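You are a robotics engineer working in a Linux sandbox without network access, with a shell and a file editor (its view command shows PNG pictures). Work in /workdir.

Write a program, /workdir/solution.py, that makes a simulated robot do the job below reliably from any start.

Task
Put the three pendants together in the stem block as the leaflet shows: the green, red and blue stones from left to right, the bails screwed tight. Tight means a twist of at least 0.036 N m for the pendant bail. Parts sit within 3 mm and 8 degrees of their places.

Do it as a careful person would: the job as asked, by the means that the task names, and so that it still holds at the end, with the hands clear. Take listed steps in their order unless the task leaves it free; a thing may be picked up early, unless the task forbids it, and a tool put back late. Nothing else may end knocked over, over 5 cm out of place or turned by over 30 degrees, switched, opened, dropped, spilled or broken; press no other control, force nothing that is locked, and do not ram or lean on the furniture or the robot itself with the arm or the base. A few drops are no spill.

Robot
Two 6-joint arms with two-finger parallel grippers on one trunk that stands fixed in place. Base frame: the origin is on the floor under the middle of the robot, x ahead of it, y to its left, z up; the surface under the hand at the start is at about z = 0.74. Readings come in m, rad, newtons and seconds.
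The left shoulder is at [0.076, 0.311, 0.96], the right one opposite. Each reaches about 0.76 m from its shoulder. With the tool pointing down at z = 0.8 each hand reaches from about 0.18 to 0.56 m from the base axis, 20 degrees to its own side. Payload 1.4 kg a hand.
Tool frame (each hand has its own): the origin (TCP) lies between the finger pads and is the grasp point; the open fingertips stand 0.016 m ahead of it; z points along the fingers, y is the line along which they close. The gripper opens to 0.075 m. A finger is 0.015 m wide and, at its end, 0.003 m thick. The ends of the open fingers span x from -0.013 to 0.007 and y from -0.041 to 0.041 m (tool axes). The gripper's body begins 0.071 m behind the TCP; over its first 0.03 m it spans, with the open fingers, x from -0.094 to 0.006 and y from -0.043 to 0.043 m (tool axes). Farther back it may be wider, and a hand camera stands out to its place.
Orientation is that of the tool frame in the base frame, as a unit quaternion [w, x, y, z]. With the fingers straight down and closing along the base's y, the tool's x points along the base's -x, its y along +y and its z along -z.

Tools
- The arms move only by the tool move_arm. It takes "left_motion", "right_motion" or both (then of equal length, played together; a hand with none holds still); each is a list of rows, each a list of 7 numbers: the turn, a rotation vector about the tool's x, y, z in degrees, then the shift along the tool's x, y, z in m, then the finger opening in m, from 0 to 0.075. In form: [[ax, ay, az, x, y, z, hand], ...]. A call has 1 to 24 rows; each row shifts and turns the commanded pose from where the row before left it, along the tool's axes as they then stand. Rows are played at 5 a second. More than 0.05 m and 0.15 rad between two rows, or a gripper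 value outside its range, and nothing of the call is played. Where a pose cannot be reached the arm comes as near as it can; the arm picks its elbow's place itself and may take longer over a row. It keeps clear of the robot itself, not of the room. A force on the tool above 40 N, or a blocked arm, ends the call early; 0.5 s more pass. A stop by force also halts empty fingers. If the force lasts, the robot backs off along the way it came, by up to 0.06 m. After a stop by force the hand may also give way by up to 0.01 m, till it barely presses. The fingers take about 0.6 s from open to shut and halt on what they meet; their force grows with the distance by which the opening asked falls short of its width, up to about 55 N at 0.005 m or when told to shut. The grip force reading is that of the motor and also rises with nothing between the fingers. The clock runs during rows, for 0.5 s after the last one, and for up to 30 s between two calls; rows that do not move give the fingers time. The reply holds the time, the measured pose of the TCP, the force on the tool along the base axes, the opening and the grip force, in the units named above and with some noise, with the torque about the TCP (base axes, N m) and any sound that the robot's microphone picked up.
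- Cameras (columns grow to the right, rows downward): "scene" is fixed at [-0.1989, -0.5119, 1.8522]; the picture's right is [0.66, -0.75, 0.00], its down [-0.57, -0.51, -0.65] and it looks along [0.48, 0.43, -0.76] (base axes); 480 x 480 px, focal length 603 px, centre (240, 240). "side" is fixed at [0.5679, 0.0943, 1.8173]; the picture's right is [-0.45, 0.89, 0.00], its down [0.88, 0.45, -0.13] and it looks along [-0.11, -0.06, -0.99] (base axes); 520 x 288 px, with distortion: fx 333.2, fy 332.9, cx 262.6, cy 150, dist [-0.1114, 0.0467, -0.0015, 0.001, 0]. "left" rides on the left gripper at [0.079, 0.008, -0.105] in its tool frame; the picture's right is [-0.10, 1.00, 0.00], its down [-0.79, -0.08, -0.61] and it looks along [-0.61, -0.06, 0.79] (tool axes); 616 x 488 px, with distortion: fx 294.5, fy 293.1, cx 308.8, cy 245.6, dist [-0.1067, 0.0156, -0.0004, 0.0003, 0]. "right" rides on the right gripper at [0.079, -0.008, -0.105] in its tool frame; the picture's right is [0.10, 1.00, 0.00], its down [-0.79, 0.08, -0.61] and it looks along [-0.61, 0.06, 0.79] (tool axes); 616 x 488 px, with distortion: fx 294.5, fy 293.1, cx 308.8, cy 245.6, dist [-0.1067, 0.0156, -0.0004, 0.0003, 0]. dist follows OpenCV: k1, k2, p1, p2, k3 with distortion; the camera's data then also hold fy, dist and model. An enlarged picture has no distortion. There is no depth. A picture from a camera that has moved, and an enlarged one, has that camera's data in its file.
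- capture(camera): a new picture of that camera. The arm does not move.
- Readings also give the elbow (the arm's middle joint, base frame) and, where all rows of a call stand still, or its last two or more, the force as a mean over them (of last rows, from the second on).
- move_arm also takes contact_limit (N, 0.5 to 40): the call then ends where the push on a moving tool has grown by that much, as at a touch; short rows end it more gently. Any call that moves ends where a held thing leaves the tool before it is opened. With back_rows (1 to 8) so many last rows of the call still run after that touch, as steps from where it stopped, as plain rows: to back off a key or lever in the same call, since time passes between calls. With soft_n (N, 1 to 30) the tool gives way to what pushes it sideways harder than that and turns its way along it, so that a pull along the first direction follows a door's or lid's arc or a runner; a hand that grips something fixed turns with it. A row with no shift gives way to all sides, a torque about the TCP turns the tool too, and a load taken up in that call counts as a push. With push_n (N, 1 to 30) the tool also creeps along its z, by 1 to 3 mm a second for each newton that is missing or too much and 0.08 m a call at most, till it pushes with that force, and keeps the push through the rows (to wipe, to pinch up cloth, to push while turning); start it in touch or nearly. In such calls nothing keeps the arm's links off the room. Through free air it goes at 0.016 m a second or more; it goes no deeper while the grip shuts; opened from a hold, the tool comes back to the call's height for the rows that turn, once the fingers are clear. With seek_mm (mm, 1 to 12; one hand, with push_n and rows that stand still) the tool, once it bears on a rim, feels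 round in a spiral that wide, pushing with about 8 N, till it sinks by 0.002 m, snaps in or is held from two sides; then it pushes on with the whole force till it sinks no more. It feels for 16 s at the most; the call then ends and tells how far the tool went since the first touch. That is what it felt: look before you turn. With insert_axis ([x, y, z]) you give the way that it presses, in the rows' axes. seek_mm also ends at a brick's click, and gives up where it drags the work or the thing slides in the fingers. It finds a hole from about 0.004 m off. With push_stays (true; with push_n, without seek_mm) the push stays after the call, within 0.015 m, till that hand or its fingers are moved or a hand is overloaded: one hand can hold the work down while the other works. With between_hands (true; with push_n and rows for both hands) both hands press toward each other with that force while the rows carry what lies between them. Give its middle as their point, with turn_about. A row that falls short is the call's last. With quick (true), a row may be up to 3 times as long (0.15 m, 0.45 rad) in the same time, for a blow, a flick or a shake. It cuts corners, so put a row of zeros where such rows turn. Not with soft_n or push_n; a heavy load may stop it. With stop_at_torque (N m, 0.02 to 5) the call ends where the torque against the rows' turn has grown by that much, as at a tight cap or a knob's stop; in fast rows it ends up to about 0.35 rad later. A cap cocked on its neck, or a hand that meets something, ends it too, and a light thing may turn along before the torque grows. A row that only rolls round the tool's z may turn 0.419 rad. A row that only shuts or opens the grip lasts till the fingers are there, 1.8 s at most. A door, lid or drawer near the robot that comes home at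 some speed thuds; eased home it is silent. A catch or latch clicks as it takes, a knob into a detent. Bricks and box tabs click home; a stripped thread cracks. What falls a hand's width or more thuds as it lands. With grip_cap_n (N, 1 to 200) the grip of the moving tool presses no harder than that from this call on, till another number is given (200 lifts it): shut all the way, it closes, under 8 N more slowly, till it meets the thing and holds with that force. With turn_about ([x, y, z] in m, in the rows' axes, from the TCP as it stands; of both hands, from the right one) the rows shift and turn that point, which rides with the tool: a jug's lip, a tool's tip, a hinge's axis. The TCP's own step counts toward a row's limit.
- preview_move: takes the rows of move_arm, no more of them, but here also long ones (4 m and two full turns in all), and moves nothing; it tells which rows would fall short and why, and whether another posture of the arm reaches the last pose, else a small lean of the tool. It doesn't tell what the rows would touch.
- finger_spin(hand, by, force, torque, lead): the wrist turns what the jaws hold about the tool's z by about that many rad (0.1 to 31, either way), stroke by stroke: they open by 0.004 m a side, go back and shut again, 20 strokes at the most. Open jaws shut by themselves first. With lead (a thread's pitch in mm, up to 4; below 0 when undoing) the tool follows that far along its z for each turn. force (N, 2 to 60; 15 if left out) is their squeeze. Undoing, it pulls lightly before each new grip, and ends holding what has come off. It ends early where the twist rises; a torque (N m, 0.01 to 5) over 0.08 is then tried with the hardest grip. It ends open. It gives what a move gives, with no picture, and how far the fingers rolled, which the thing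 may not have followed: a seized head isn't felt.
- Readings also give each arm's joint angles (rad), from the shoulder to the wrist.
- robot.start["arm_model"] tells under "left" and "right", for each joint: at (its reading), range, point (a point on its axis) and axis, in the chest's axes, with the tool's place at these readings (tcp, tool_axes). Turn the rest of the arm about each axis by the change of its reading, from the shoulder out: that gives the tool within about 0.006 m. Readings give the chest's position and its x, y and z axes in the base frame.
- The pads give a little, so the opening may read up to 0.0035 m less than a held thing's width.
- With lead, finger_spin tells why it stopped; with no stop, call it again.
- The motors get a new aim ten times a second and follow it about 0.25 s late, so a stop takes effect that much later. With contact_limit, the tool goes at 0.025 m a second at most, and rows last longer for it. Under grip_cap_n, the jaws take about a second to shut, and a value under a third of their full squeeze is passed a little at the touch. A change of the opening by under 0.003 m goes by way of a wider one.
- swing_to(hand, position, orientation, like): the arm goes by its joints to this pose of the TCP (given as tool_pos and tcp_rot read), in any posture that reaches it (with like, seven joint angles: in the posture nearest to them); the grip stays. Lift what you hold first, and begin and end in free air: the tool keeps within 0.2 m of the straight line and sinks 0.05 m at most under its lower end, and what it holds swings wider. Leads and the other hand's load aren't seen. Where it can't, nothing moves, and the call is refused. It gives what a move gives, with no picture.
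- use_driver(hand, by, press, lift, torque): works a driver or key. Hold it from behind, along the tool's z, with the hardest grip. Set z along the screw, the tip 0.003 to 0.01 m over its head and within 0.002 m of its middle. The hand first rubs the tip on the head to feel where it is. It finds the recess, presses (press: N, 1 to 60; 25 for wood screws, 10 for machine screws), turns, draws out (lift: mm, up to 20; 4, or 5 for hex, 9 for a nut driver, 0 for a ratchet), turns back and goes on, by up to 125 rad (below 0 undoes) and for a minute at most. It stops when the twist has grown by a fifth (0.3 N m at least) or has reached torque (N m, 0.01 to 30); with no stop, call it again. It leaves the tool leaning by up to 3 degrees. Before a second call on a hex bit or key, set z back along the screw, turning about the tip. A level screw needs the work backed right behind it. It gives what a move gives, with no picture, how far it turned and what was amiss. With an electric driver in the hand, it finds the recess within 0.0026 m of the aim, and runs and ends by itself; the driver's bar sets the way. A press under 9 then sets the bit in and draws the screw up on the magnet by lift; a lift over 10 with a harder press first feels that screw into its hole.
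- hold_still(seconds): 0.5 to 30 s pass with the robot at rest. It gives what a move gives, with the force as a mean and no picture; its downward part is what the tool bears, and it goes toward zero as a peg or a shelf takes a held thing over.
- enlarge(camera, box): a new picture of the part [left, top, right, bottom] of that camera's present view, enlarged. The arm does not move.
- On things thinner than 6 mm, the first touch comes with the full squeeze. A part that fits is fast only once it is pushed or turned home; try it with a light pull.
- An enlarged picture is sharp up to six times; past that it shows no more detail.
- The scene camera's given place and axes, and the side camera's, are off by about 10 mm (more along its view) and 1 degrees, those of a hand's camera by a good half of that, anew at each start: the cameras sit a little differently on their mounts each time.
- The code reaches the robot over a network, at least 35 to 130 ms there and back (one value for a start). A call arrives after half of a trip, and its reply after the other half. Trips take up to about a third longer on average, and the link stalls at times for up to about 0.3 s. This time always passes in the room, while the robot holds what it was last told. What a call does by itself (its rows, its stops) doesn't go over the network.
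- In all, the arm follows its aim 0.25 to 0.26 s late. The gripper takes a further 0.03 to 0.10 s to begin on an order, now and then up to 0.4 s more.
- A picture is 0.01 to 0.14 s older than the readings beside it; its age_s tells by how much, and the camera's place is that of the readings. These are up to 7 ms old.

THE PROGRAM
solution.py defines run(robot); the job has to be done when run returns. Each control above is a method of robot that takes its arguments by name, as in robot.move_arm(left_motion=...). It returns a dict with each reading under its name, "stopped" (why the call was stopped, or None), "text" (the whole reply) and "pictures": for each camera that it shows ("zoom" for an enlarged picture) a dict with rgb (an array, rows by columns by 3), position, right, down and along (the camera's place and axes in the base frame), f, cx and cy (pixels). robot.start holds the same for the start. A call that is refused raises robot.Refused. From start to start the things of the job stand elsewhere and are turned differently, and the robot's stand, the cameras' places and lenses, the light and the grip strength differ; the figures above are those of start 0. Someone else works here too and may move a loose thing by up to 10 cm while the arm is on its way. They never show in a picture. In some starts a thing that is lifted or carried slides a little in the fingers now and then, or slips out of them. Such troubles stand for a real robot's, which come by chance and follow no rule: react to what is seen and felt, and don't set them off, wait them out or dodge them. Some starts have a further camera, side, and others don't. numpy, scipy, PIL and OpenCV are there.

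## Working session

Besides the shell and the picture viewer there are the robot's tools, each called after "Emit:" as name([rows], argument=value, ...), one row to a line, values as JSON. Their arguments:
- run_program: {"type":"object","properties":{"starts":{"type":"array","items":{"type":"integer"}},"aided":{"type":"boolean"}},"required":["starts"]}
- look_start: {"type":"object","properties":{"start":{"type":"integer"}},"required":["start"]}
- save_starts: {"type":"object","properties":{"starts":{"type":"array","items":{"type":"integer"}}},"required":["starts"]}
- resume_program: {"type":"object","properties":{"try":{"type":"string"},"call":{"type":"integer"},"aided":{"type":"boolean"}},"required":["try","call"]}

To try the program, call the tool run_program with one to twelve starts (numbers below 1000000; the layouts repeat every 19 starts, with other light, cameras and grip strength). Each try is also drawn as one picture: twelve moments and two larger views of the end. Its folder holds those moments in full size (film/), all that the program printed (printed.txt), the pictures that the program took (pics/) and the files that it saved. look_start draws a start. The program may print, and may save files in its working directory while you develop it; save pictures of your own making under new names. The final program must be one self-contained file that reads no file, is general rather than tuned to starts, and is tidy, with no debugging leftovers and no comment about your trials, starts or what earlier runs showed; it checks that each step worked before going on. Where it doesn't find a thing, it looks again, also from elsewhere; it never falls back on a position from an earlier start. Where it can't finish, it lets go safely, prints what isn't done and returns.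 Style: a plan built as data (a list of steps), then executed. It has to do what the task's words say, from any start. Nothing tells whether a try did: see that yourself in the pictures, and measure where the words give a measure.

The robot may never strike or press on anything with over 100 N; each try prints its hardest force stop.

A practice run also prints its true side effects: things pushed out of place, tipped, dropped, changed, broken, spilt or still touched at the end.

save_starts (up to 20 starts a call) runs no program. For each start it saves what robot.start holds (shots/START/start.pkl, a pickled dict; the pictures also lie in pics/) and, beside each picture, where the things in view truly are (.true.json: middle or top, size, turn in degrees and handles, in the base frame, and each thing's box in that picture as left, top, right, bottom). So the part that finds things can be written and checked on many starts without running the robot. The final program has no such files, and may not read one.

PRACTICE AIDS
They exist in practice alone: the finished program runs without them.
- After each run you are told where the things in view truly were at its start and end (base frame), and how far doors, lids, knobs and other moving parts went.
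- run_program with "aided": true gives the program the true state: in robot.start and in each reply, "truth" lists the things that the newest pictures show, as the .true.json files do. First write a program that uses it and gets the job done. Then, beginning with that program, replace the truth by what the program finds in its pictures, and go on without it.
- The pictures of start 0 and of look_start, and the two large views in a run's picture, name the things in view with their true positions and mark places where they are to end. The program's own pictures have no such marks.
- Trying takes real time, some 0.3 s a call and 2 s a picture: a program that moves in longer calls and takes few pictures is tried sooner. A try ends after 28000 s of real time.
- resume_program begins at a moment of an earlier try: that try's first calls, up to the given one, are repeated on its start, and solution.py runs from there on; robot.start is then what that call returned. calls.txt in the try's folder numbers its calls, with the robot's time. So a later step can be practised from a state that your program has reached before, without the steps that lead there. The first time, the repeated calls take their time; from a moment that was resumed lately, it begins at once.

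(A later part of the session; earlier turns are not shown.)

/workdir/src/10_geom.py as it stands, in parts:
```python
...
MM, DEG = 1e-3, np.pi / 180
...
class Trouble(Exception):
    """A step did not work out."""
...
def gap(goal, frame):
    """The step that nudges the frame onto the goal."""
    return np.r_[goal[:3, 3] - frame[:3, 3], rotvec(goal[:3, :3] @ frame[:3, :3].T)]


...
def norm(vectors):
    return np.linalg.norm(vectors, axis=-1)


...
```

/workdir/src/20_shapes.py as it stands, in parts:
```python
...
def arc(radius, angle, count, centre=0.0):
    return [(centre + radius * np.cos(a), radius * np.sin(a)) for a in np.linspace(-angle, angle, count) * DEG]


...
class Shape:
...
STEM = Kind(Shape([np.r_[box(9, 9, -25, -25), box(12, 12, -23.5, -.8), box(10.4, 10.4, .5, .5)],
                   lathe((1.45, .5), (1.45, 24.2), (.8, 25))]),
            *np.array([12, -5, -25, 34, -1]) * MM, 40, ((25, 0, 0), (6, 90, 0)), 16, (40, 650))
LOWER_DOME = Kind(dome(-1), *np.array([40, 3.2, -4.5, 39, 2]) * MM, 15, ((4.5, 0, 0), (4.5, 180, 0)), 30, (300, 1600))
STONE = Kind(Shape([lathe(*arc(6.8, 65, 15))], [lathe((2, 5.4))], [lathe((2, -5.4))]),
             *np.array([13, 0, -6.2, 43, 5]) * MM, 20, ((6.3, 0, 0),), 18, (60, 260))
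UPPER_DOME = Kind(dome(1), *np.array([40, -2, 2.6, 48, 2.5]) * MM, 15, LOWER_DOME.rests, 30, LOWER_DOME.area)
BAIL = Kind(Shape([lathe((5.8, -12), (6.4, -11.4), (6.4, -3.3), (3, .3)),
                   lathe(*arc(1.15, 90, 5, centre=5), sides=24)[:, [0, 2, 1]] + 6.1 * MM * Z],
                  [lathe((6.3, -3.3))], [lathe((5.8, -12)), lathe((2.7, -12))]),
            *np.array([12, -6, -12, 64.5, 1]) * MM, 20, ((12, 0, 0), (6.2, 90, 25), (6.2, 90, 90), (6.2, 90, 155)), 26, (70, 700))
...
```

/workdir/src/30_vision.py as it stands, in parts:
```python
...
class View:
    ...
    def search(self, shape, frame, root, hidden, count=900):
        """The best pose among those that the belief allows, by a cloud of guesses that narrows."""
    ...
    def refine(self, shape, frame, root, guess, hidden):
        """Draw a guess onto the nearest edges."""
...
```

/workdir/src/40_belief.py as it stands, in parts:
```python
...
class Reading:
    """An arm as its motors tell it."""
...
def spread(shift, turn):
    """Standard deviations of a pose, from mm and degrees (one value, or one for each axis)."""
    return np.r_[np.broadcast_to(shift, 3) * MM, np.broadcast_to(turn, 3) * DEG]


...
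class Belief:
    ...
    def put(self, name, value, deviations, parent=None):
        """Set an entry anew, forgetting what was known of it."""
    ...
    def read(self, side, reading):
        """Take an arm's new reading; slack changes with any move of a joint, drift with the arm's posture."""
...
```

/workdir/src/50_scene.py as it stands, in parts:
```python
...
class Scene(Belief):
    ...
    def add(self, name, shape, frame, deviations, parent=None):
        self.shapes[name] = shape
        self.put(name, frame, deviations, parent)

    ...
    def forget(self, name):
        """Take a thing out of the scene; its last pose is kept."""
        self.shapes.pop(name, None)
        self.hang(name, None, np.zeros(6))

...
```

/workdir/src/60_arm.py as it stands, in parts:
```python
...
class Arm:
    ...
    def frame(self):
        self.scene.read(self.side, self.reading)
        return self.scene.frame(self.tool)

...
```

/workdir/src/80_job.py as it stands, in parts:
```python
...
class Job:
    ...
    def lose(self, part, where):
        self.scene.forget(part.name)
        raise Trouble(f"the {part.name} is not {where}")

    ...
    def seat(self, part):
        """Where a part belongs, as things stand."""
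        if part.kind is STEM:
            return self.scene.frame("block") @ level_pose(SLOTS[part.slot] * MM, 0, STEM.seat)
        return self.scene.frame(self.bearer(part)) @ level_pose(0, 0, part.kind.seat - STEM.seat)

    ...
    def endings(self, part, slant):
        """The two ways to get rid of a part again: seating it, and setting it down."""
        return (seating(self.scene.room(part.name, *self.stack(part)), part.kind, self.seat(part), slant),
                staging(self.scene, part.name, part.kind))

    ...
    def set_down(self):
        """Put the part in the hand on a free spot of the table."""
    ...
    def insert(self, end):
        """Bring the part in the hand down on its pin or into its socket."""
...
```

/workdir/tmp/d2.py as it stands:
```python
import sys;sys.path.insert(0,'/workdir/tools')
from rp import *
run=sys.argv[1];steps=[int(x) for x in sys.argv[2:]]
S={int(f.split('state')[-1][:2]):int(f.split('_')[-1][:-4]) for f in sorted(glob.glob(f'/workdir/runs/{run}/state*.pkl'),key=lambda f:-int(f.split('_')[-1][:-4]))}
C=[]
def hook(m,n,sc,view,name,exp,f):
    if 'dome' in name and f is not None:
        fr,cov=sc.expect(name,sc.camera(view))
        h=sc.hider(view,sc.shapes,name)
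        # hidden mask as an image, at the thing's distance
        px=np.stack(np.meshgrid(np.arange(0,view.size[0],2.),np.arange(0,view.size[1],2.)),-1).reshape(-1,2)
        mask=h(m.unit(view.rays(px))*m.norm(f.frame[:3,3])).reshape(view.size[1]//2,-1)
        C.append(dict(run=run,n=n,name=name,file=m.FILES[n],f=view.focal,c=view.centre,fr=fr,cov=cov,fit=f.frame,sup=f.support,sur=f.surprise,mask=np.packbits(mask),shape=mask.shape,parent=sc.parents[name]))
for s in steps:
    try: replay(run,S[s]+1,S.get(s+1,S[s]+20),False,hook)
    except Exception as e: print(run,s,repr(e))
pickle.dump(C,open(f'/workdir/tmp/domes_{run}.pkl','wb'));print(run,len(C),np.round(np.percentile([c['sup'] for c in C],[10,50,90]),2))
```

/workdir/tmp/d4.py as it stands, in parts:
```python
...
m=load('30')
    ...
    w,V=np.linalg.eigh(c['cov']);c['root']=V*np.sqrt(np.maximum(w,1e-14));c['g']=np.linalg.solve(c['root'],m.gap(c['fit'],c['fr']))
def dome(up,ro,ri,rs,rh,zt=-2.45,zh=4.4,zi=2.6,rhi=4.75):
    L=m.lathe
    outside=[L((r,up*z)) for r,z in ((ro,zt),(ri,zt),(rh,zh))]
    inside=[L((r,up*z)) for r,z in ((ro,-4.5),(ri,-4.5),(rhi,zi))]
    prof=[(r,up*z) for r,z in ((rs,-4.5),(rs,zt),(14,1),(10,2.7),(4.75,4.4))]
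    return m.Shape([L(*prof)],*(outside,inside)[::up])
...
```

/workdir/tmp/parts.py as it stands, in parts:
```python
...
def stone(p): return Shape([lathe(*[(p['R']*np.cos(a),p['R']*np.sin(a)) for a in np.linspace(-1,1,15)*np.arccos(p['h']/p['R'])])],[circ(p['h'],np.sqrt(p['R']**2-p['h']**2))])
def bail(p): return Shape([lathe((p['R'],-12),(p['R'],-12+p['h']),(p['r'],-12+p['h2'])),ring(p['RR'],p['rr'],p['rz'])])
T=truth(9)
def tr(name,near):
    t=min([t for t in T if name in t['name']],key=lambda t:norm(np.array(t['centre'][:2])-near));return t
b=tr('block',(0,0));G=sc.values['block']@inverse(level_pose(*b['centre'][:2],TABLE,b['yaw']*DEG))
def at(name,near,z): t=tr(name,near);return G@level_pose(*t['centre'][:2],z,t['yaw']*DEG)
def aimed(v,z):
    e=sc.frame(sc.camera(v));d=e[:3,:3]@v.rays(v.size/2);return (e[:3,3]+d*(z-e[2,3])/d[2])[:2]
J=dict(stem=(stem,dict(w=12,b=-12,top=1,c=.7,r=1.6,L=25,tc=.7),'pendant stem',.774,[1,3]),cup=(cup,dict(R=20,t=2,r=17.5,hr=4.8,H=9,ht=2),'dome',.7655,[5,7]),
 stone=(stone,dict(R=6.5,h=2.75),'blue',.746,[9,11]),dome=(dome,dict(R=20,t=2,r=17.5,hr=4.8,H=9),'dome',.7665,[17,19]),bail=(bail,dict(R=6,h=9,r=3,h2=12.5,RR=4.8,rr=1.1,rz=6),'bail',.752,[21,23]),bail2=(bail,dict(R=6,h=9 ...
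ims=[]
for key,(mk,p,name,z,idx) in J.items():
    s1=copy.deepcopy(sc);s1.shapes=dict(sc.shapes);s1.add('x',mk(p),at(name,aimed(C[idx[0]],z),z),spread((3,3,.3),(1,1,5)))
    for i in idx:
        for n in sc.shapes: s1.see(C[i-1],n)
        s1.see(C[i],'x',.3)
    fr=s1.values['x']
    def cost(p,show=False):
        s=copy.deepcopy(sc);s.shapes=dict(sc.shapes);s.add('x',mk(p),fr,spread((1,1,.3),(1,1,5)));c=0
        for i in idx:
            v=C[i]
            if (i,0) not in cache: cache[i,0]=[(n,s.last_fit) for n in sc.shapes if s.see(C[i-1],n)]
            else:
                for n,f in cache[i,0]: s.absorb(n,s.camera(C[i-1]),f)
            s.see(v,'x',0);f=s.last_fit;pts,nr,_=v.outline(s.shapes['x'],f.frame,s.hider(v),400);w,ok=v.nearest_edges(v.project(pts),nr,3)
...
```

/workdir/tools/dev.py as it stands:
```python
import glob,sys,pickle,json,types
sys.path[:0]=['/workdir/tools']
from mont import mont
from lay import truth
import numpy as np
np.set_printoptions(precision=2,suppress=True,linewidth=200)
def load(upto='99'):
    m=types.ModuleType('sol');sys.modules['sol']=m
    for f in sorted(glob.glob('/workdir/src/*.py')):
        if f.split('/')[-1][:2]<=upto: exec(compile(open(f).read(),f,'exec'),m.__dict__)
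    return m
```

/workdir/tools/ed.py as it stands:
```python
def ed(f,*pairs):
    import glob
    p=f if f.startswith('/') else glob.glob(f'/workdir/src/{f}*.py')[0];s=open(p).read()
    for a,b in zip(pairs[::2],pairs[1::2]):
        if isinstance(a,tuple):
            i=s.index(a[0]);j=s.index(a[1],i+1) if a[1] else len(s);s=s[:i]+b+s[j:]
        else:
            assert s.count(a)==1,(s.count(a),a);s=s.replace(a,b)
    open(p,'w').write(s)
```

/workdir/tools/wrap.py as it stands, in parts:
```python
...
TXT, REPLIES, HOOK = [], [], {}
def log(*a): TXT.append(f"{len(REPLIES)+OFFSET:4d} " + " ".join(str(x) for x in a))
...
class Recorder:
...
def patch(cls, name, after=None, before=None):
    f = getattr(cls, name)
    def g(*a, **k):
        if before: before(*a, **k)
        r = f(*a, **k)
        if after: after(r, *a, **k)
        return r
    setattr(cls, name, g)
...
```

```bash
cd /workdir && W=170 tools/lg 029_start195 668 756 'fit |stroke|= ' | head -90; python tools/sk.py 029 bail | cut -c1-250
```

```text
 668 glide r miss [-1.1 -0.2 -1.] [-0.3 0.3 -0.] z 69.8 F [4.0, 1.5, -2.0] Tz 0.03 w 11.5
 669 PULL [-0. -1.5 8.9] [0.1 -0.5 1.] True
 670 glide r miss [0.6 1.8 0.7] [0.3 -0.7 0.1] z 72.1 F [0.4, -0.6, -0.8] Tz -0.01 w 11.5
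 671 glide r miss [-3. -0.2 -0.5] [-0.5 0.3 0.1] z 74.9 F [0.9, -0.6, -1.9] Tz 0.05 w 11.5
 672 mouth off [3.3 -0.1 12.1] [-1.1 -1.3 0.3] true-believed [1.1 -1.8 -0.3] tilt 3 stems [0, 0, 0]
 678 mouth off [1.4 -0.7 2.8] [0.3 0.1 -0.1] true-believed [1.3 -1.5 -1.] tilt 2 stems [0, 0, 0]
 679 sink 7.0 went [0.2 -0.2 -4.9] F [-0.7, -1.1, 1.8]
 680 sink 8.3 went [0.3 -0.3 -5.1] F [-0.2, -0.9, 2.8]
 681 glide r miss [-0.8 -0.8 -0.9] [-0.1 0.1 -0.] z 66.1 F [0.1, -0.9, -1.6] Tz 0.0 w 11.5
 682 PULL [2. 2.3 5.8] [-0.3 0. 0.5] True
 683 glide r miss [-0.7 0.6 0.4] [0.1 -0.2 0.] z 67.8 F [2.7, 0.7, -1.3] Tz -0.03 w 11.5
 684 PULL [1.6 0.9 7.5] [-0.6 -0.4 -0.1] True
 685 glide r miss [0.9 0.6 0.7] [0.2 -0.4 0.] z 70.1 F [-0.1, 0.0, -1.7] Tz -0.07 w 11.5
 686 glide r miss [-1.6 -0.6 -0.2] [0.1 0.1 0.2] z 74.7 F [5.3, 1.6, -2.8] Tz 0.03 w 11.5
 687 mouth off [2.4 0.3 12.] [0.4 0.5 0.2] true-believed [1.4 -1.5 -0.1] tilt 2 stems [0, 0, 0]
 693 mouth off [-0.3 0.4 2.3] [0.4 0.1 -0.1] true-believed [1. -0.7 0.5] tilt 2 stems [0, 0, 0]
 694 sink 7.0 went [0.2 -0.2 -4.1] F [-1.5, -0.7, 1.5]
 695 glide r miss [0.1 -0.3 0.3] [0. -0. -0.] z 65.4 F [-1.6, -0.3, -2.2] Tz -0.01 w 11.5
 696 PULL [1.4 1.8 4.9] [-0.6 0.4 0.5] True
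 697 glide r miss [0.2 1. -0.4] [0.2 -0.3 0.] z 69.1 F [0.8, -0.3, -1.5] Tz -0.02 w 11.5
 698 PULL [1. 0.6 8.6] [-0.5 -0.1 0.3] True
 699 glide r miss [0.6 1.1 0.1] [0.2 -0.4 0.1] z 72.0 F [1.6, 0.6, -2.8] Tz -0.06 w 11.5
 700 glide r miss [-1.3 -0.7 -0.8] [-0.1 0.4 -0.1] z 75.3 F [4.1, 1.2, -0.6] Tz 0.01 w 11.5
 701 mouth off [1. 1. 12.8] [-0.3 -0.4 -0.2] true-believed [0.6 -0.1 -0.9] tilt 2 stems [0, 0, 0]
 703 mouth off [1.3 0.9 3.6] [-0.1 0. -0.2] true-believed [0.4 -1. 0.3] tilt 2 stems [0, 0, 0]
 704 sink 7.0 went [-0.3 -0.3 -5.3] F [-0.2, 1.1, 1.6]
 705 sink 9.1 went [-0.4 -0.3 -5.4] F [-0.9, 0.9, 2.5]
 706 glide r miss [0.6 -0.7 -0.1] [-0.1 -0.1 -0.2] z 65.7 F [0.3, 0.0, -2.0] Tz 0.0 w 11.5
 707 PULL [1.3 1.9 5.3] [0.3 1.1 1.6] True
 708 glide r miss [-0.5 1. -0.8] [0.1 -0.4 0.2] z 69.4 F [2.7, 1.1, -2.0] Tz -0.06 w 11.5
 709 PULL [1.6 0.6 8.9] [0. 0.6 0.3] True
 710 glide r miss [1. 0.4 0.6] [0.2 -0.3 -0.] z 71.8 F [0.6, 1.5, -1.5] Tz -0.06 w 11.5
 711 glide r miss [1.1 0. 0.2] [0.4 -0. -0.1] z 74.3 F [3.2, 0.8, -0.5] Tz 0.03 w 11.5
 712 mouth off [-0.5 -1.1 11.4] [0.3 -0.5 0.] true-believed [1. -0.1 -0.5] tilt 2 stems [0, 0, 0]
 718 mouth off [-0.2 -1. 2.9] [0.6 -0.6 0.1] true-believed [0.8 -0.3 -0.1] tilt 1 stems [0, 0, 0]
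 719 sink 7.0 went [0.2 -0.1 -5.] F [-1.0, 0.4, 1.7]
 720 sink 8.4 went [-0.1 0.4 -5.1] F [-1.3, 0.0, 3.2]
 721 glide r miss [-0. 1.1 -0.2] [0.1 -0.4 0.1] z 65.5 F [6.5, 2.9, -3.0] Tz 0.03 w 11.5
 722 PULL [-1.8 -2.6 5.1] [-0.3 -0.8 -0.5] True
 723 glide r miss [0.4 -0.5 0.4] [0.1 -0.2 0.] z 67.9 F [3.5, 0.4, -2.4] Tz 0.01 w 11.5
 724 PULL [-1.2 -1.1 7.7] [-0.1 -0.3 -0.3] True
 725 glide r miss [0.4 1. 1.4] [0.2 -0.3 0.] z 69.5 F [0.1, 0.2, -1.9] Tz 0.0 w 11.5
 726 glide r miss [-1.7 -0.6 1.] [-0.1 0.2 -0.] z 73.4 F [-0.2, 0.5, -1.5] Tz -0.05 w 11.5
 727 mouth off [2.7 0.5 11.] [0.1 1. 0.1] true-believed [1.2 -0.7 -1.2] tilt 2 stems [0, 0, 0]
 729 mouth off [1.8 -0.8 3.7] [0.5 1.8 0.] true-believed [1.3 -0.5 0.1] tilt 2 stems [0, 0, 0]
 730 sink 7.0 went [-0.5 -0.5 -5.8] F [-0.1, -0.5, 2.1]
 731 sink 9.2 went [-1. -0.2 -6.] F [-1.7, 0.1, 3.5]
 732 glide r miss [-0.2 1.6 0.5] [0. -0.2 0.1] z 64.6 F [3.6, 1.6, -2.0] Tz -0.01 w 11.5
 733 PULL [-2.2 -2.7 4.4] [-0.2 0.2 -0.2] True
 734 glide r miss [-0.3 -0.9 -1.5] [-0. -0.1 -0.] z 69.6 F [0.1, -0.6, -2.0] Tz 0.01 w 11.5
 735 PULL [-0.5 -0.4 9.8] [0.2 0.8 0.7] True
 736 glide r miss [-0.3 1. 0.1] [0.1 -0.2 0.1] z 72.5 F [0.7, 0.8, -1.4] Tz -0.02 w 11.5
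 737 glide r miss [0. -0.1 -0.9] [-0. 0.4 -0.2] z 75.2 F [-3.8, -2.3, 1.0] Tz 0.01 w 11.5
 738 mouth off [0.4 -0.3 12.7] [-0.2 -0.7 -0.1] true-believed [1.1 -0.8 0.2] tilt 3 stems [0, 0, 0]
 744 mouth off [-0.7 0.9 2.5] [-0.2 -0.6 -0.4] true-believed [1.2 -0. -0.6] tilt 3 stems [0, 0, 0]
 747 sink 7.0 went [0.1 0.1 -4.6] F [-1.0, -0.5, 2.5]
 748 sink 8.7 went [-0.3 0.7 -4.6] F [-0.5, -0.9, 2.4]
 749 glide r miss [-0.9 -0.9 -2.] [0.1 -0.2 -0.1] z 67.9 F [-0.7, -0.3, -0.4] Tz 0.04 w 11.5
 750 PULL [2.5 2.5 7.2] [-0.4 1.1 0.] True
 751 glide r miss [0.2 1.3 0.7] [0.2 -0.4 0.1] z 70.2 F [-0.4, 0.0, -1.9] Tz -0.01 w 11.5
 751 TROUBLE the middle bail does not go in
 751 RECOVER
 751 SETDOWN
 752 glide r miss [-1.1 0.2 -1.7] [-0. -0.1 0.1] z 103.6 F [0.5, 0.6, -0.9] Tz -0.06 w 11.5
 753 travel r [340.3 -269.4 794.1] tilt 35 miss [1.3 -0.9 0.2] w 11.5
 755 glide r miss [-1.5 -0.5 0.6] [0.1 0. 0.] z 11.9 F [-1.0, 0.2, 0.6] Tz 0.03 w 11.5
 756 sink 7.0 went [-0. -0.1 -0.7] F [-4.6, -0.8, 5.7]
190 |15: 0(2) 0(3) |16: 0(2) 0(3) |17: 0(2) 0(3)
192 
193 |15: 0(4) 0(5) |16: 0(2) 0(3) |17: 0(4) 0(4)
194 |15: 0(2) |16: 0(2) 0(3) |17: 0(4) 0(3)
195 |15: 0(3) |16: 1(2) 1(2)/1(3) 1(3)/1(2) 1(3)/1(2)/1(2) 1(2)/1(2) 1(3)/1(2) 1(4)/1(2) 2(2) |16: 0(3) |17: 0(2) 0(3)
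196 |15: 0(3) |16: 0(4) 0(3) |17: 0(2) 0(3)
197 |15: 0(1) 0(2) |16: 0(2) 0(3) |17: 0(2) 0(2)
200 |15: 0(1)/0(3) 0(3)/0(2) 0(3)/0(2) 0(3)/0(3) 0(2)/0(2) 0(2) |16: 0(1) |17: 3(2) 3(4)/0(1) 0(3)
202 |15: 0(2) 0(3) |16: 1(1) 0(2) |17: 0(4)
203 |15: 0(2) 0(4) |16: 0(2) 0(3) |17: 1(1) 0(3)
205 |15: 1(1) 0(2) |16: 0(2) 0(3) |17: 1(1)/0(1) 0(2)
207 |15: 0(3) 0(3) |16: 0(2) 0(3) |17: 0(2) 0(4)
```

```bash
cd /workdir && sed "s/'dome' in name/'bail' in name/; s/domes_/bails_/" tmp/d2.py > tmp/d2b.py && time (for r in 190 193 194 195 196 197 200 202 203 205 207; do echo 029_start$r; done | OMP_NUM_THREADS=1 xargs -P2 -I{} python tmp/d2b.py {} 15 16 22)
```

```text
029_start190 31 [0.5 0.8 0.9]
029_start193 31 [0.7 0.8 0.9]
029_start194 42 [0.7 0.8 0.9]
029_start195 92 [0.7 0.8 0.9]
029_start196 28 [0.8 0.8 0.9]
029_start197 33 [0.6 0.8 0.8]
029_start200 94 [0.7 0.8 0.8]
029_start202 32 [0.7 0.8 0.8]
029_start203 27 [0.7 0.8 0.9]
029_start205 27 [0.8 0.8 0.9]
029_start207 37 [0.6 0.8 0.8]
real	3m7.519s
user	5m46.322s
sys	0m3.158s
```

```bash
cd /workdir && ls runs/029_start200/state1[5-7]* runs/029_start195/state1[5-7]*; grep -n "STEP 15" -A400 runs/029_start200/log.txt | sed '/STEP 16/q' | grep -E "PULL|mouth|sink|before|travel|grip" | cut -d- -f2- | tr -s ' ' | cut -c1-150; grep "STEP 16" -A80 runs/029_start195/log.txt | grep -E "before|travel|grip|in \(" | tr -s ' ' | cut -c1-150 | head -12
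```

```text
runs/029_start195/state15_576.pkl
runs/029_start195/state16_610.pkl
runs/029_start195/state16_807.pkl
runs/029_start195/state17_840.pkl
runs/029_start200/state15_692.pkl
runs/029_start200/state16_834.pkl
runs/029_start200/state17_893.pkl
 694 travel r [ 557.8 -119.9 798. ] tilt 10 miss [-0.5 2. -2.2] w 26.0
 703 grip r (0, 20) -> 11.5 20.7
 703 = left bail before [ 5.7 -0. 12.8] axis [81.3 -0. ] yaw -102.4
 708 travel r [ 336.8 -269.8 798.3] tilt 10 miss [ 1.1 -0.3 -0. ] w 11.5
 711 sink 7.0 went [ 0.1 0.3 -7.4] F [1.2, -0.1, 2.8]
 712 sink 9.1 went [ 0. 0.2 -8.2] F [-0.4, 0.6, 3.1]
 714 grip r (np.float64(0.024),) -> 23.5 0.0
 717 travel r [ 306. -290.7 845. ] tilt 18 miss [-0. 0.2 0.2] w 23.5
 720 travel r [ 302.2 -256.2 845. ] tilt 18 miss [-0.7 -0.2 -0.3] w 23.5
 722 travel r [ 331. -270.3 796.8] tilt 45 miss [-0.1 1.3 -0.1] w 25.5
 730 grip r (0, 20) -> 11.5 16.0
 730 = left bail before [ 7.7 -0. 7.7] axis [42.8 -0. ] yaw -51.1
 735 travel r [307.9 86.5 846. ] tilt 45 miss [-1. 3.9 5.5] w 11.5
 736 mouth off [ 0.6 -4. 29.8] [ 0. -1.7 -0.1] true-believed [ 1.5 -0.5 0.1] tilt 1 stems [0, 0, 0]
 738 mouth off [ 2.7 -1. 11.1] [0.6 1.8 0.2] true-believed [ 1.2 -0.6 -0.2] tilt 2 stems [0, 0, 0]
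 744 mouth off [-0.2 -0.7 1.6] [1. 0.2 0.2] true-believed [1.7 0. 0.3] tilt 1 stems [0, 0, 0]
 745 sink 7.0 went [ 0.8 0.6 -4.2] F [1.6, 1.5, 0.8]
 747 PULL [1.8 0.8 4.3] [-0.6 -0. 0.6] True
 749 PULL [1.4 0.9 7.9] [-0.7 0.1 0.4] True
 752 mouth off [ 1.7 0.1 15.2] [-1.8 -1.8 0. ] true-believed [ 0.4 0.7 -1.3] tilt 3 stems [0, 0, 0]
 758 mouth off [ 1.3 -0.8 3.1] [0.7 0.3 0.8] true-believed [ 1.2 0.2 -0.3] tilt 0 stems [0, 0, 0]
 763 sink 7.0 went [ 0.1 -0.1 -6.4] F [1.4, -0.2, 2.6]
 764 sink 8.8 went [-0.8 0.3 -6.6] F [2.8, 0.7, 3.0]
 766 PULL [ 1.1 -0.2 2. ] [0. 0.5 0.4] True
 768 PULL [2.1 2.4 9.9] [-0.7 1. 0.4] True
 771 mouth off [ 0.1 -0.5 13.4] [-1. -0.2 0.2] true-believed [ 0.3 1.2 -0.6] tilt 1 stems [0, 0, 0]
 776 mouth off [ 1.8 -0.9 2.9] [1.2 2.1 0.9] true-believed [ 0.1 1.1 -0.1] tilt 1 stems [0, 0, 0]
 781 sink 7.0 went [-0.1 0.1 -6.4] F [-1.1, -0.6, 2.3]
 782 sink 8.9 went [ 0.3 -0.1 -6.6] F [0.2, -0.1, 2.6]
 784 PULL [1.2 0.9 6.7] [-0.1 -0.4 0.3] True
 787 mouth off [ 0.2 1.1 14.7] [-0.9 -1.7 0.1] true-believed [-0.1 0.5 -1.9] tilt 2 stems [0, 0, 0]
 793 mouth off [0.6 0.2 2.9] [-0.2 0.8 0.5] true-believed [ 1. 0.3 -1.1] tilt 0 stems [0, 0, 0]
 795 sink 7.0 went [ 0.1 0.4 -5.4] F [-0.4, -1.3, 1.6]
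 796 sink 8.1 went [-0.2 0.7 -5.5] F [-1.3, -1.0, 2.6]
 798 PULL [-1.9 -2.6 6.8] [-0.8 -0.1 -0. ] True
 801 mouth off [ 0.1 -0.6 11.9] [ 0.4 -1.4 0.4] true-believed [ 0.1 1. -1.1] tilt 1 stems [0, 0, 0]
 807 mouth off [ 1.5 -0.3 2. ] [1.5 1.8 0.2] true-believed [ 0.4 0.4 -0.2] tilt 1 stems [0, 0, 0]
 810 sink 7.0 went [-0.3 -0.4 -6.6] F [-1.2, -0.8, 2.8]
 811 sink 8.7 went [-0.3 -0.3 -6.7] F [0.9, 1.0, 2.3]
 813 PULL [0.8 0.1 4.7] [0.2 0.4 0.1] True
 815 PULL [ 2.5 1.4 10.1] [0.2 0.4 0. ] True
 818 mouth off [ 2.4 0. 17. ] [-1.5 0.5 0.1] true-believed [ 0.1 1.7 -1.2] tilt 1 stems [0, 0, 0]
 820 mouth off [ 0.6 -1.7 2.5] [ 0.7 -0.8 0.3] true-believed [ 0.7 1. -0.8] tilt 1 stems [0, 0, 0]
 826 sink 7.0 went [ 0.2 1. -5.9] F [-0.1, 0.1, 1.6]
 827 sink 8.7 went [ 0.2 0.9 -6.1] F [0.7, -0.7, 2.3]
 829 PULL [-0. -0.4 7.6] [-0.2 0.1 4.3] True
 832 grip r (np.float64(0.024),) -> 23.5 0.0
 611 travel l [250. 420. 950.] tilt 0 miss [0. 0.8 0.9] w 24.0
 612 travel r [ 415.7 -206.9 796.8] tilt 45 miss [ 0.9 2. -1.6] w 26.2
 624 grip r (0, 20) -> 11.5 19.0
 624 = middle bail before [7.7 0. 7. ] axis [43.1 0. ] yaw -5.0
 626 = middle bail in ('right', 'tool') [ 7.8 -0. 7. ] axis [44.2 0.2] yaw -5.2
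 629 travel r [312.7 18.1 845.8] tilt 44 miss [-2.2 3.9 4.4] w 11.5
 630 = middle bail in ('right', 'tool') [7.6 0. 7. ] axis [44.4 -0.5] yaw -4.8
 632 = middle bail in ('right', 'tool') [ 7.8 -0. 7.1] axis [44.5 0.1] yaw -5.2
 638 = middle bail in ('right', 'tool') [7.8 0. 7. ] axis [44.4 -0.1] yaw -5.0
 647 = middle bail in ('right', 'tool') [ 7.8 -0. 7. ] axis [44.1 0.5] yaw -5.4
 649 = middle bail in ('right', 'tool') [7.8 0. 7. ] axis [44.8 0.2] yaw -5.3
 652 = middle bail in ('right', 'tool') [ 7.8 -0. 7. ] axis [45.1 0. ] yaw -5.1
```

```bash
cd /workdir && cat > tmp/d8.py <<'E'
import re,glob,sys,collections
D=collections.defaultdict(list)
for f in sorted(glob.glob('/workdir/runs/02[789]*/log.txt')):
    cur=None
    for l in open(f):
        l=re.sub(r' +',' ',l).replace('[ ','[')
        x=re.search(r'= \w+ (.*) before .* axis \[(\S+)',l)
        if x: cur=[x[1],float(x[2]),0,f.split('/')[-2][2:].replace('_start',':')];D[x[1]].append(cur)
        x=re.search(r'mouth off \[\S+ \S+ ([\d.]+)',l)
        if x and cur and 8<float(x[1])<20: cur[2]+=1
for k,v in D.items():
    B=collections.defaultdict(list)
    for c in v:
        if c[2]: B[int(round(c[1]/10))*10].append(c[2])
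    print(k,{a:(len(b),[x for x in b if x>1]) for a,b in sorted(B.items())},'staged',sum(c[2]==0 for c in v))
E
python tmp/d8.py; python tools/rp.py 029_start195 678 682 693 696 718 722 raw w=500
```

```text
stem {-30: (9, []), -20: (44, [2]), -10: (1, []), 0: (1, []), 10: (4, []), 20: (11, [11, 8]), 30: (1, [])} staged 13
lower dome {10: (53, []), 20: (16, [])} staged 2
stone {-40: (1, [6]), 0: (1, []), 10: (34, [2]), 20: (30, [2]), 30: (1, []), 40: (1, [])} staged 13
upper dome {10: (17, [2]), 20: (48, [2]), 30: (3, [2, 3, 2])} staged 0
bail {0: (5, [5]), 10: (28, [2, 2, 2, 2, 4, 2]), 20: (24, [2, 7, 6, 2, 2]), 40: (4, [8, 8, 6])} staged 4
```

View /workdir/tmp/m.png

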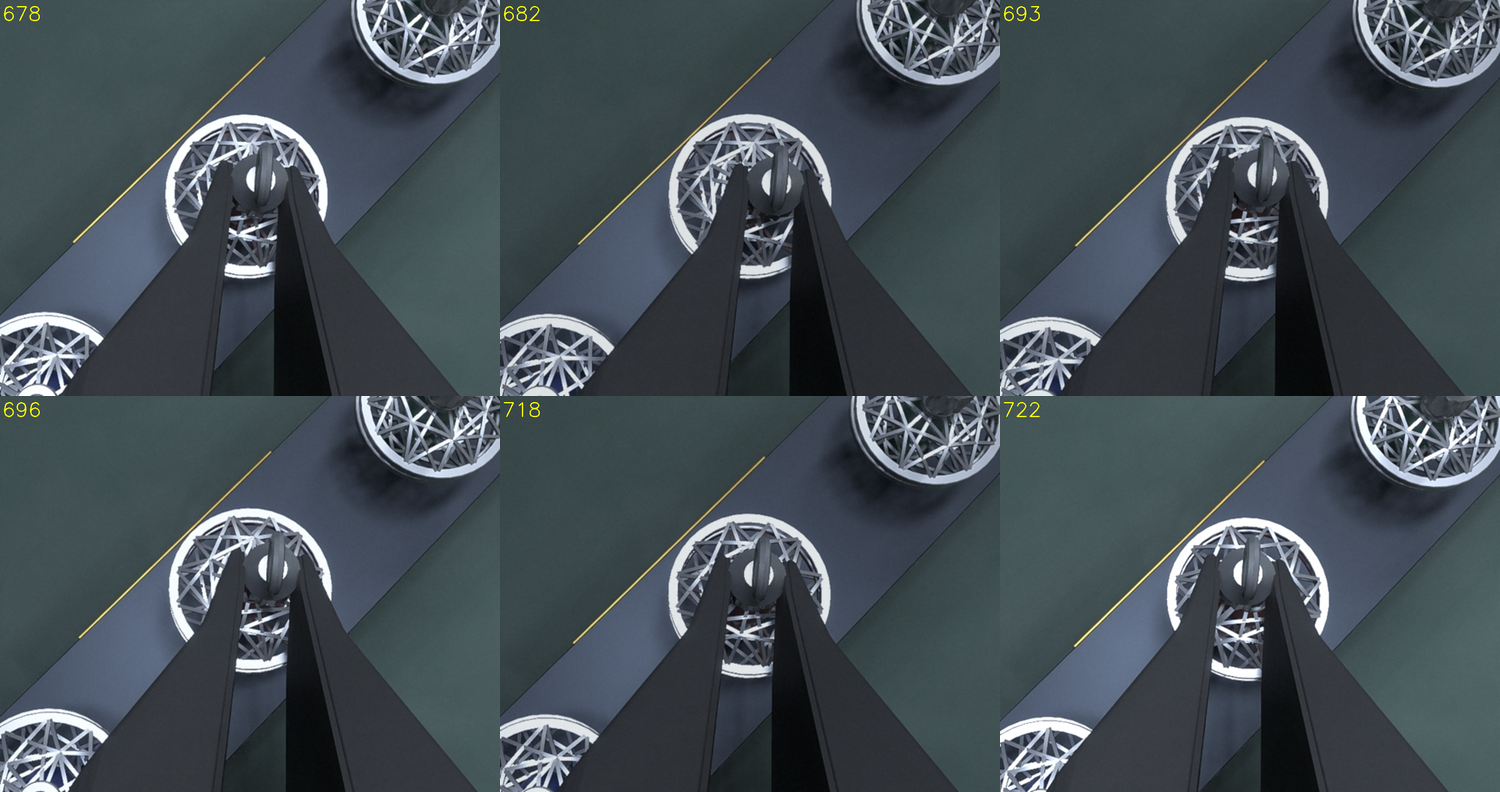

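```bash
cd /workdir && python - <<'E'
s=open('tmp/d4.py').read()
s=s.replace('domes_','bails_')
s=s[:s.index('def dome(')]+'''
def bail(p):
    rb,r,zc,zt,rt,zn,lr,lt,lz,rm=p
    L=m.lathe
    return m.Shape([L((rb,-12),(r,zc),(r,zt),(rt,zn)),L(*m.arc(lt,90,5,centre=lr),sides=24)[:,[0,2,1]]+lz*m.MM*m.Z],[L((rm,zt))],[L((rb,-12)),L((2.7,-12))])
def ev(p):
    S=bail(p);out=[]
    for c in cases:
        f=c['v'].refine(S,c['fr'],c['root'],c['g'],c['h'])
        out.append((f.merit,m.gap(f.frame,c['fr'])[2]*1e3) if f else (np.nan,)*2)
    return np.array(out)
cases=[c for c in cases if c['sup']>.6]
p=np.array([5.8,6.4,-11.4,-3.3,3,.3,5,1.15,6.1,6.3]);o=ev(p);best=np.nanmean(o[:,0]);print(len(cases),best,np.nanpercentile(o[:,0],[5,50]),np.nanmedian(o[:,1]))
for it in range(2):
  for i,st in enumerate([.3,.1,.4,.3,.5,.5,.15,.12,.2,.15]):
    for sg in(1,-1):
        ok=False
        while True:
            q=p.copy();q[i]+=sg*st;o2=ev(q);v=np.nanmean(o2[:,0])
            if v>best+.001: p,best,o,ok=q,v,o2,True
            else: break
        if ok:break
  print(p,best,np.nanpercentile(o[:,0],[5,50]),np.nanmedian(o[:,1]))
'''
open('tmp/d4b.py','w').write(s)
E
time python tmp/d4b.py
```

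```text
72 0.7804056197754589 [0.66 0.78] -0.0610437653564902
[  5.8    6.4  -11.4   -3.3    3.     0.3    5.3    1.15   5.9    6.3 ] 0.788805707237542 [0.67 0.79] -0.023982056783306005
[  5.8    6.4  -11.4   -3.3    3.     0.3    5.3    1.15   5.9    6.3 ] 0.788805707237542 [0.67 0.79] -0.023982056783306005
real	0m20.384s
user	0m20.193s
sys	0m0.232s
```

```bash
cd /workdir && cat tools/wrap.py tools/build.py
```

```text
# ======== development wrapper
import pickle, traceback, sys, time
np.set_printoptions(precision=1, suppress=True, linewidth=220)
TXT, REPLIES, HOOK = [], [], {}
def log(*a): TXT.append(f"{len(REPLIES)+OFFSET:4d} " + " ".join(str(x) for x in a))
def mm(v): return (np.asarray(v) * 1e3).round(1)
class Recorder:
    def __init__(s, robot): s._r = robot; s.start = robot.start; s.Refused = robot.Refused
    def __getattr__(s, n):
        def call(**k):
            try: r = getattr(s._r, n)(**k)
            except s.Refused as e: log("REFUSED", n, e); raise
            q = dict(r); q["pictures"] = {c: {a: b for a, b in p.items() if a != "rgb"} for c, p in r.get("pictures", {}).items()}
            REPLIES.append((n, k, q))
            t = r.get("text", "")
            if r.get("t", 0) > CAP: log("TROUBLE time cap"); raise SystemExit
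            if n not in ("move_arm", "enlarge", "swing_to") or r.get("stopped") or "sound" in t.lower():
                log("!!", n, r.get("stopped"), " | ".join(l for l in t.split("\n") if not l.startswith(("left_", "right_", "chest"))))
            return r
        return call
def patch(cls, name, after=None, before=None):
    f = getattr(cls, name)
    def g(*a, **k):
        if before: before(*a, **k)
        r = f(*a, **k)
        if after: after(r, *a, **k)
        return r
    setattr(cls, name, g)
def tiltof(T): return round(np.arccos(np.clip(T[2, 2], -1, 1)) / DEG, 1)
_match = Scene.match
def match(s, view, name):
    exp = s.expect(name, s.camera(view))[0]; f = _match(s, view, name)
    if sys._getframe(2).f_code.co_name == "enter" and sys._getframe(3).f_code.co_name == "merit": return f
    if f is not None and sys._getframe(1).f_code.co_name == "see":
        R = s.frame(s.camera(view))[:3, :3]; g = gap(f.frame, exp)
        log(f"    fit {name}: sup {f.support:.2f} sur {f.surprise:.1f} d", mm(R @ g[:3]), (R @ g[3:] / DEG).round(1), "" if f.merit >= .5 else "REJ")
        if "fit" in HOOK: HOOK["fit"](s, view, name, exp, f)
    elif f is None and name not in s.slabs() and sys._getframe(1).f_code.co_name == "see": log(f"    fit {name}: none")
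    return f
Scene.match = match
def _glide(r, s, *goals, **k):
    goal = goals[-1]; focus = sys._getframe(2).f_locals.get("focus", PINCH)
    log(f"  glide {s.side[0]} miss", mm(s.miss(goal, focus)), (gap(goal, s.frame())[3:] / DEG).round(1), "z", mm(carry(s.frame(), focus)[2] - TABLE), "lead", mm(s.command - s.reading.joints).round().astype(int), "F", REPLIES[-1][2].get(s.side + "_force"), "Tz", REPLIES[-1][2].get(s.side + "_torque")[2], "w", mm(s.reading.opening))
patch(Arm, "glide", _glide)
def _follow(r, s, *a, **k):
    f = sys._getframe(2)
    if f.f_code.co_name == "approach":
        goal, focus = f.f_locals["goal"], f.f_locals["focus"]
        log(f"  stroke {s.side[0]} miss", mm(s.miss(goal, focus)), (gap(goal, s.frame())[3:] / DEG).round(1), "lead", mm(s.command - s.reading.joints).round().astype(int), "q3", s.reading.joints[2].round(2))
patch(Arm, "follow", _follow)
def _play(r, s, *a, **k):
    f = sys._getframe(2)
    if f.f_code.co_name == "sink": log("  sink", mm(f.f_locals["drop"]), "went", -mm(s.miss(f.f_locals["start"])), "F", REPLIES[-1][2].get(s.side + "_force"))
patch(Arm, "play", _play)
def _held(r, s, *others, **k):
    f = sys._getframe(2)
    if f.f_code.co_name != "insert": f = f.f_back
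    arm = s.held[0]
    if f.f_code.co_name == "insert": log("   mouth off", -mm(arm.miss(*f.f_locals["goal"](0))), (gap(f.f_locals["goal"](0)[0], arm.frame())[3:] / DEG).round(1), *true_error(s))
def true_error(s):
    T = REPLIES[-1][2].get("truth")
    if not T: return ()
    T = T if isinstance(T, list) else T.get("things", T)
    part = s.held[1]; p = s.scene.frame(part.name)[:3, 3]; b = carry(s.scene.frame("block"), .01 * Z)
    own = [t for t in T if part.name.split()[-1] in t["name"] and "block" not in t["name"]]; blk = [np.array(t["centre"]) for t in T if "block" in t["name"]]
    if not own or not blk: return ()
    t = min(own, key=lambda t: norm(t["centre"] - blk[0] - (p - b)))
    return "true-believed", mm(t["centre"] - blk[0] - (p - b)), "tilt", t["tilt"], "stems", [t["tilt"] for t in T if t["name"] == "pendant stem" and norm(t["centre"] - blk[0]) < .09]
patch(Job, "check_held", _held)
patch(Job, "recover", None, lambda s: log("RECOVER"))
patch(Job, "set_down", None, lambda s: log("SETDOWN"))
patch(Arm, "travel", lambda r, s, goal, **k: log(f"  travel {s.side[0]}", mm(goal[:3, 3]), "tilt", round(180 - tiltof(goal)), "miss", mm(s.miss(goal)), "w", mm(s.reading.opening)))
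patch(Arm, "grip", lambda r, s, *a, **k: log(f"  grip {s.side[0]}", a, "->", mm(s.reading.opening), REPLIES[-1][2].get(s.side + "_grip_force")))
def _put(r, s, name, v, dev, parent=None):
    if isinstance(name, str) and isinstance(parent, tuple) and sys._getframe(2).f_code.co_name == "pick": log(f"   = {name} before", mm(v[:3, 3]), "axis", (np.arcsin(v[:2, 2]) / DEG).round(1), "yaw", round(yaw_of(v) / DEG, 1))
patch(Belief, "put", _put)
def _obs(r, s, arm, *names, **k):
    for n in names[:1]:
        if n in s.scene.shapes:
            v = s.scene.values[n]; log(f"   = {n} in {s.scene.parents[n]}", mm(v[:3, 3]), "axis", (np.arcsin(v[:2, 2]) / DEG).round(1), "yaw", round(yaw_of(v) / DEG, 1))
    if sys._getframe(2).f_code.co_name == "has_taken": v = sys._getframe(2).f_locals; log("   PULL", mm(-arm.miss(v["low"])), mm(gap(s.scene.frame(names[1]), v["resting"])[:3]), names[1] in r)
patch(Job, "observe", _obs)
patch(Job, "identify", lambda r, s, part, place: log("identify", part.name, mm(place), r, *((mm(s.scene.frame(part.name)[:3, 3]), tiltof(s.scene.frame(part.name))) if r else ())))
patch(Scene, "discover", lambda r, s, views, n, *a: log("   = discover", n, r, *((mm(s.values[n][:3, 3]), "tilt", tiltof(s.frame(n)), "yaw", round(yaw_of(s.frame(n)) / DEG)) if r else ())))
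_init = Trouble.__init__
def tinit(s, *a): log("TROUBLE", *a); _init(s, *a)
Trouble.__init__ = tinit
class Saver(pickle.Pickler):
    def persistent_id(s, o):
        if isinstance(o, Recorder): return ("robot",)
        if isinstance(o, View): return ("view",)
        if isinstance(o, Part): return ("part", o.name)
        if isinstance(o, type) and globals().get(o.__name__) is o: return ("class", o.__name__)
        if isinstance(o, Shape): return ("shape", [k for k, v in SHAPES.items() if v is o][0])
SHAPES = dict(BOARDS, block=BLOCK, **{p.name: p.kind.shape for p in PARTS})
def load_state(path, robot):
    class Loader(pickle.Unpickler):
        def persistent_load(s, i):
            return robot if i[0] == "robot" else None if i[0] == "view" else globals()[i[1]] if i[0] == "class" else SHAPES[i[1]] if i[0] == "shape" else [p for p in PARTS if p.name == i[1]][0]
    return Loader(open(path, "rb")).load()
_run, OFFSET = run, 0
def run(robot):
    global OFFSET, Job
    rec = Recorder(robot); first = 0
    if RESUME:
        OFFSET, first, start, job = load_state(RESUME, rec); rec.start = start
        J = Job; Job = lambda robot: job
    def wrapped_step(k, title, step):
        def f(job, *a):
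            global Job
            if RESUME: Job = J
            log("STEP", k, title, "t", next((r[2]["t"] for r in REPLIES[::-1] if "t" in r[2]), 0))
            start = dict(rec.start, pictures={c: dict(p, rgb=np.zeros((*p["rgb"].shape[:2], 0))) for c, p in rec.start["pictures"].items()})
            if "fit" not in HOOK: Saver(open(f"state{k:02d}_{len(REPLIES) + OFFSET}.pkl", "wb")).dump((len(REPLIES) + OFFSET, k, start, job))
            return step(job, *a)
        return f
    PLAN[:] = [(t, wrapped_step(k, t, f), *a) for k, (t, f, *a) in enumerate(PLAN) if k >= first and (STEPS is None or k in STEPS)]
    t0 = time.process_time()
    try: _run(rec)
    except SystemExit: pass
    except Exception: log(traceback.format_exc()); print(traceback.format_exc()[-120:])
    finally:
        log("END cpu", round(time.process_time() - t0))
        if "fit" not in HOOK:
            open("log.txt", "w").write("\n".join(TXT) + "\n"); pickle.dump((robot.start, REPLIES), open("log.pkl", "wb"))
            for l in [l for l in TXT if "TROUBLE" in l][:6]: print(l[:110])
import glob,sys
a=dict(x.split('=',1) for x in sys.argv[1:] if '=' in x)
s=''.join(open(f).read() for f in sorted(glob.glob('/workdir/src/*.py')))
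if 'final' not in sys.argv:
    s+=f"\n\nRESUME = {a.get('resume')!r}\nSTEPS = {a.get('steps')}\nCAP = {a.get('cap',3200)}\n"+open('/workdir/tools/wrap.py').read()
    if 'extra' in a: s+=open(a['extra']).read()
compile(s,'solution.py','exec');open('/workdir/solution.py','w').write(s);print(len(s.split('\n')),'lines')
```

```bash
cd /workdir && cat > tmp/d9.py <<'E'
import re,glob,sys,numpy as np
n=0
for f in sorted(glob.glob('/workdir/runs/02[5-9]*/log.txt')):
    prev=None;sunk=False
    for l in open(f):
        l=re.sub(r' +',' ',l).replace('[ ','[').replace(' ]',']')
        if ' before ' in l: prev=None;sunk=False;n+=1
        if ' sink ' in l: sunk=True
        x=re.search(r"(\d+) = (.*) in \(.*\) \[(.*?)\] axis \[(.*?)\]",l)
        if x and not sunk and 'block' not in l:
            v=np.array((x[3]+' '+x[4]).split(),float)
            if prev is not None and (np.abs(v-prev)[:3].max()>1.2 or np.abs(v-prev)[3:].max()>5): print(f.split('/')[-2],x[1],x[2],(v-prev).round(1))
            prev=v
        if 'left the tool' in l and '!!' in l: print(f.split('/')[-2],l[:100].strip())
print(n)
E
python tmp/d9.py | tail -40
```

```text
026_start103 676 left bail [ 0.4  0.1  0.2  7.2 -0.6]
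026_start114 192 middle stem [-2.4 -0.2 -4.8 -6.7  1.9]
026_start114 194 middle stem [0.7 0.6 7.1 6.6 1.4]
026_start114 200 middle stem [ 2.1 -0.2 -1.2 -2.2 -4.3]
026_start114 501 blue stone [ -0.4   0.    0.6 -23.4  -0.1]
027_start107 156 left stem [-2.2 -0.3 -0.9  6.   0.6]
028_start106 609 middle bail [ 3.   0.1  0.9 -4.7  0.4]
028_start106 615 middle bail [-3.3 -0.1 -1.   2.3 -0.8]
028_start108 564 left upper dome [1.7 0.  0.8 2.1 0.6]
028_start109 688 right bail [  4.    0.2   1.  -11.6 -10.4]
028_start109 979 !! move_arm stopped in row 11 (left hand): the held thing left the tool; the commanded pose is
028_start111 666 middle upper dome [-1.3  0.2 -0.7 -1.7  0.2]
028_start112 589 middle bail [ 2.1 -0.6  0.7 -0.1  0.6]
028_start112 619 right bail [-2.9  0.1 -4.1  5.7  0.6]
028_start113 704 middle bail [ -0.4  -0.2  -0.4 -14.8   0.1]
028_start117 702 left upper dome [ 1.4 -0.2  0.7  2.3  0.4]
028_start118 582 left bail [ 2.  -0.1  0.6  2.  -1.5]
028_start118 609 middle bail [-12.6  -1.4  -7.4  -8.4   1.1]
028_start118 612 middle bail [11.9  1.1  7.3  8.2 -1.4]
028_start118 825 right bail [ 1.7  0.   0.6 -3.1 -0.5]
028_start118 829 right bail [-1.8 -0.1 -0.6  0.9  0.4]
029_start195 347 right lower dome [1.2 0.1 3.4 2.3 0.3]
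029_start197 910 !! move_arm stopped in row 12 (left hand): the held thing left the tool; the commanded pose is
029_start200 883 middle bail [1.7 0.1 0.6 0.8 0.1]
441
```

```bash
cd /workdir && cat > tmp/e.py <<'E'
import sys;sys.path.insert(0,'/workdir/tools')
from ed import ed
ed('20',"""    area: tuple     # the least and the most that it covers in a picture
""","""    area: tuple     # the least and the most that it covers in a picture
    slant: int = 41  # at how many degrees to the fingers it can still be seated
""","26, (70, 700))","26, (70, 700), 28)")
ed('60',"""        self.reading = Reading(joints, np.zeros(6), reply[f"{self.side}_gripper_width"])
""","""        self.reading = Reading(joints, np.zeros(6), reply[f"{self.side}_gripper_width"])
        self.force = norm(reply[f"{self.side}_force"])
""")
ed('80',"""    def endings(self, part, slant):""","""    def endings(self, part, leeway=0):""",
"part.kind, self.seat(part), slant),","part.kind, self.seat(part), part.kind.slant + leeway),",
"self.endings(part, 41)","self.endings(part)","self.endings(part, 46)","self.endings(part, 5)",
"if (np.abs(gap(route[count - 1], scene.frame(\"block\"))) < spread(5, 3)).all():","if arm.force > WEDGED or (np.abs(gap(route[count - 1], scene.frame(\"block\"))) < spread(5, 3)).all():",
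"TIGHT = .06  # N m, well above what is asked\n","TIGHT = .06  # N m, well above what is asked\nWEDGED = 22  # N, more than it takes to slide the block\n",
("    def check_held(self","        self.scene.put(part.name, self.grasped"),'''    def holds(self):
        """Whether the fingers still have the part; if not, it is given up for lost."""
        arm, part = self.held
        if not -4 * MM < arm.reading.opening - part.kind.width < 2.5 * MM:
            self.held = None
            self.scene.forget(part.name)
        return self.held is not None

    def check_held(self, *landmarks, **options):
        """Look at the part in the hand; tells whether one of the landmarks shows too."""
        arm, part = self.held
        if not self.holds():
            raise Trouble(f"the {part.name} is not in the fingers")
''',
("    def lose(self","    # ---- finding things"),"",
'''                self.lose(part, "where it was")
''','''                scene.forget(name)
                raise Trouble(f"the {name} is not where it was")
''',
"""        if self.held:
            self.set_down()""","""        if self.held and self.holds():
            self.set_down()""")
ed('90',"range(4)","range(5)")
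E
python tmp/e.py; grep -n "def holds" -B3 -A22 src/80_job.py
python - <<'E'
s=open('/workdir/tools/wrap.py').read()
s=s.replace('if "TROUBLE" in l][:6]','if "TROUBLE" in l and "torque" not in l][:6]')
open('/workdir/tools/wrap.py','w').write(s)
E
cat > tools/drop.py <<'E'

# drop test
_ga = Recorder.__getattr__; DROP = dict(done=set(), job=None, rng=None)
def ga(s, n):
    call = _ga(s, n)
    def c(**k):
        job = DROP["job"]
        if n == "move_arm" and job and job.held and job.held[1].kind is DROP["kind"] and job.held[1].name not in DROP["done"] and "fit" not in HOOK:
            key = job.held[0].side + "_motion"; rows = k[key]
            if len(rows) > 7 and (sys._getframe(3).f_code.co_name == "travel" or DROP["rng"].random() < .3):
                DROP["done"].add(job.held[1].name); i = DROP["rng"].integers(3, len(rows))
                k[key] = rows[:i] + [[0] * 6 + [job.held[1].kind.width + .006]] * 2 + [[0] * 7] * 3
                log("DROP", job.held[1].name); r = call(**k); r["stopped"] = REPLIES[-1][2]["stopped"] = "dropped"; return r
        return call(**k)
    return c
Recorder.__getattr__ = ga
def _pick(s, part):
    if DROP["job"] is None:
        h = int(abs(sum(s.robot.start["left_tool_pos"]) + sum(s.robot.start["right_force"])) * 1e4)
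        DROP.update(job=s, rng=np.random.default_rng(h)); DROP["kind"] = [STEM, LOWER_DOME, STONE, UPPER_DOME, BAIL][DROP["rng"].integers(5)]
    if DROP["done"] and part.kind is not DROP["kind"]: raise SystemExit
patch(Job, "pick", None, _pick)
E
python tools/build.py cap=3500 steps='range(18)' extra=tools/drop.py; cat tmp/smoke.py | head -30
```

```text
256-        arm.lift(HOVER)
257-        self.check_held()
258-
259:    def holds(self):
260-        """Whether the fingers still have the part; if not, it is given up for lost."""
261-        arm, part = self.held
262-        if not -4 * MM < arm.reading.opening - part.kind.width < 2.5 * MM:
263-            self.held = None
264-            self.scene.forget(part.name)
265-        return self.held is not None
266-
267-    def check_held(self, *landmarks, **options):
268-        """Look at the part in the hand; tells whether one of the landmarks shows too."""
269-        arm, part = self.held
270-        if not self.holds():
271-            raise Trouble(f"the {part.name} is not in the fingers")
272-        self.scene.put(part.name, self.grasped, GRASPED, arm.tool)
273-        return bool(self.observe(arm, part.name, *landmarks, **options) & set(landmarks))
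274-
275-    def release(self, parent, deviations, frame=None):
276-        (arm, part), self.held = self.held, None
277-        self.scene.hang(part.name, parent, deviations, frame)
278-        arm.grip(part.kind.width + 12 * MM)
279-        arm.lift(HOVER)
280-
281-    def set_down(self):
1838 lines
import sys;sys.path.insert(0,'/workdir/tools')
from rp import *
run=sys.argv[1]
S={int(l.split()[2]):int(l.split()[0]) for l in open(f'runs/{run}/log.txt') if ' STEP ' in l}
for k in map(int,sys.argv[2:]):
    m=replay(run,S[k]+1,S[k]+min(45,S[k+1]-S[k]),True)
    print(k,len(m.TXT),[l[-300:] for l in m.TXT if 'TROUBLE' in l or 'Trace' in l],m.TXT[-2][:90])
```

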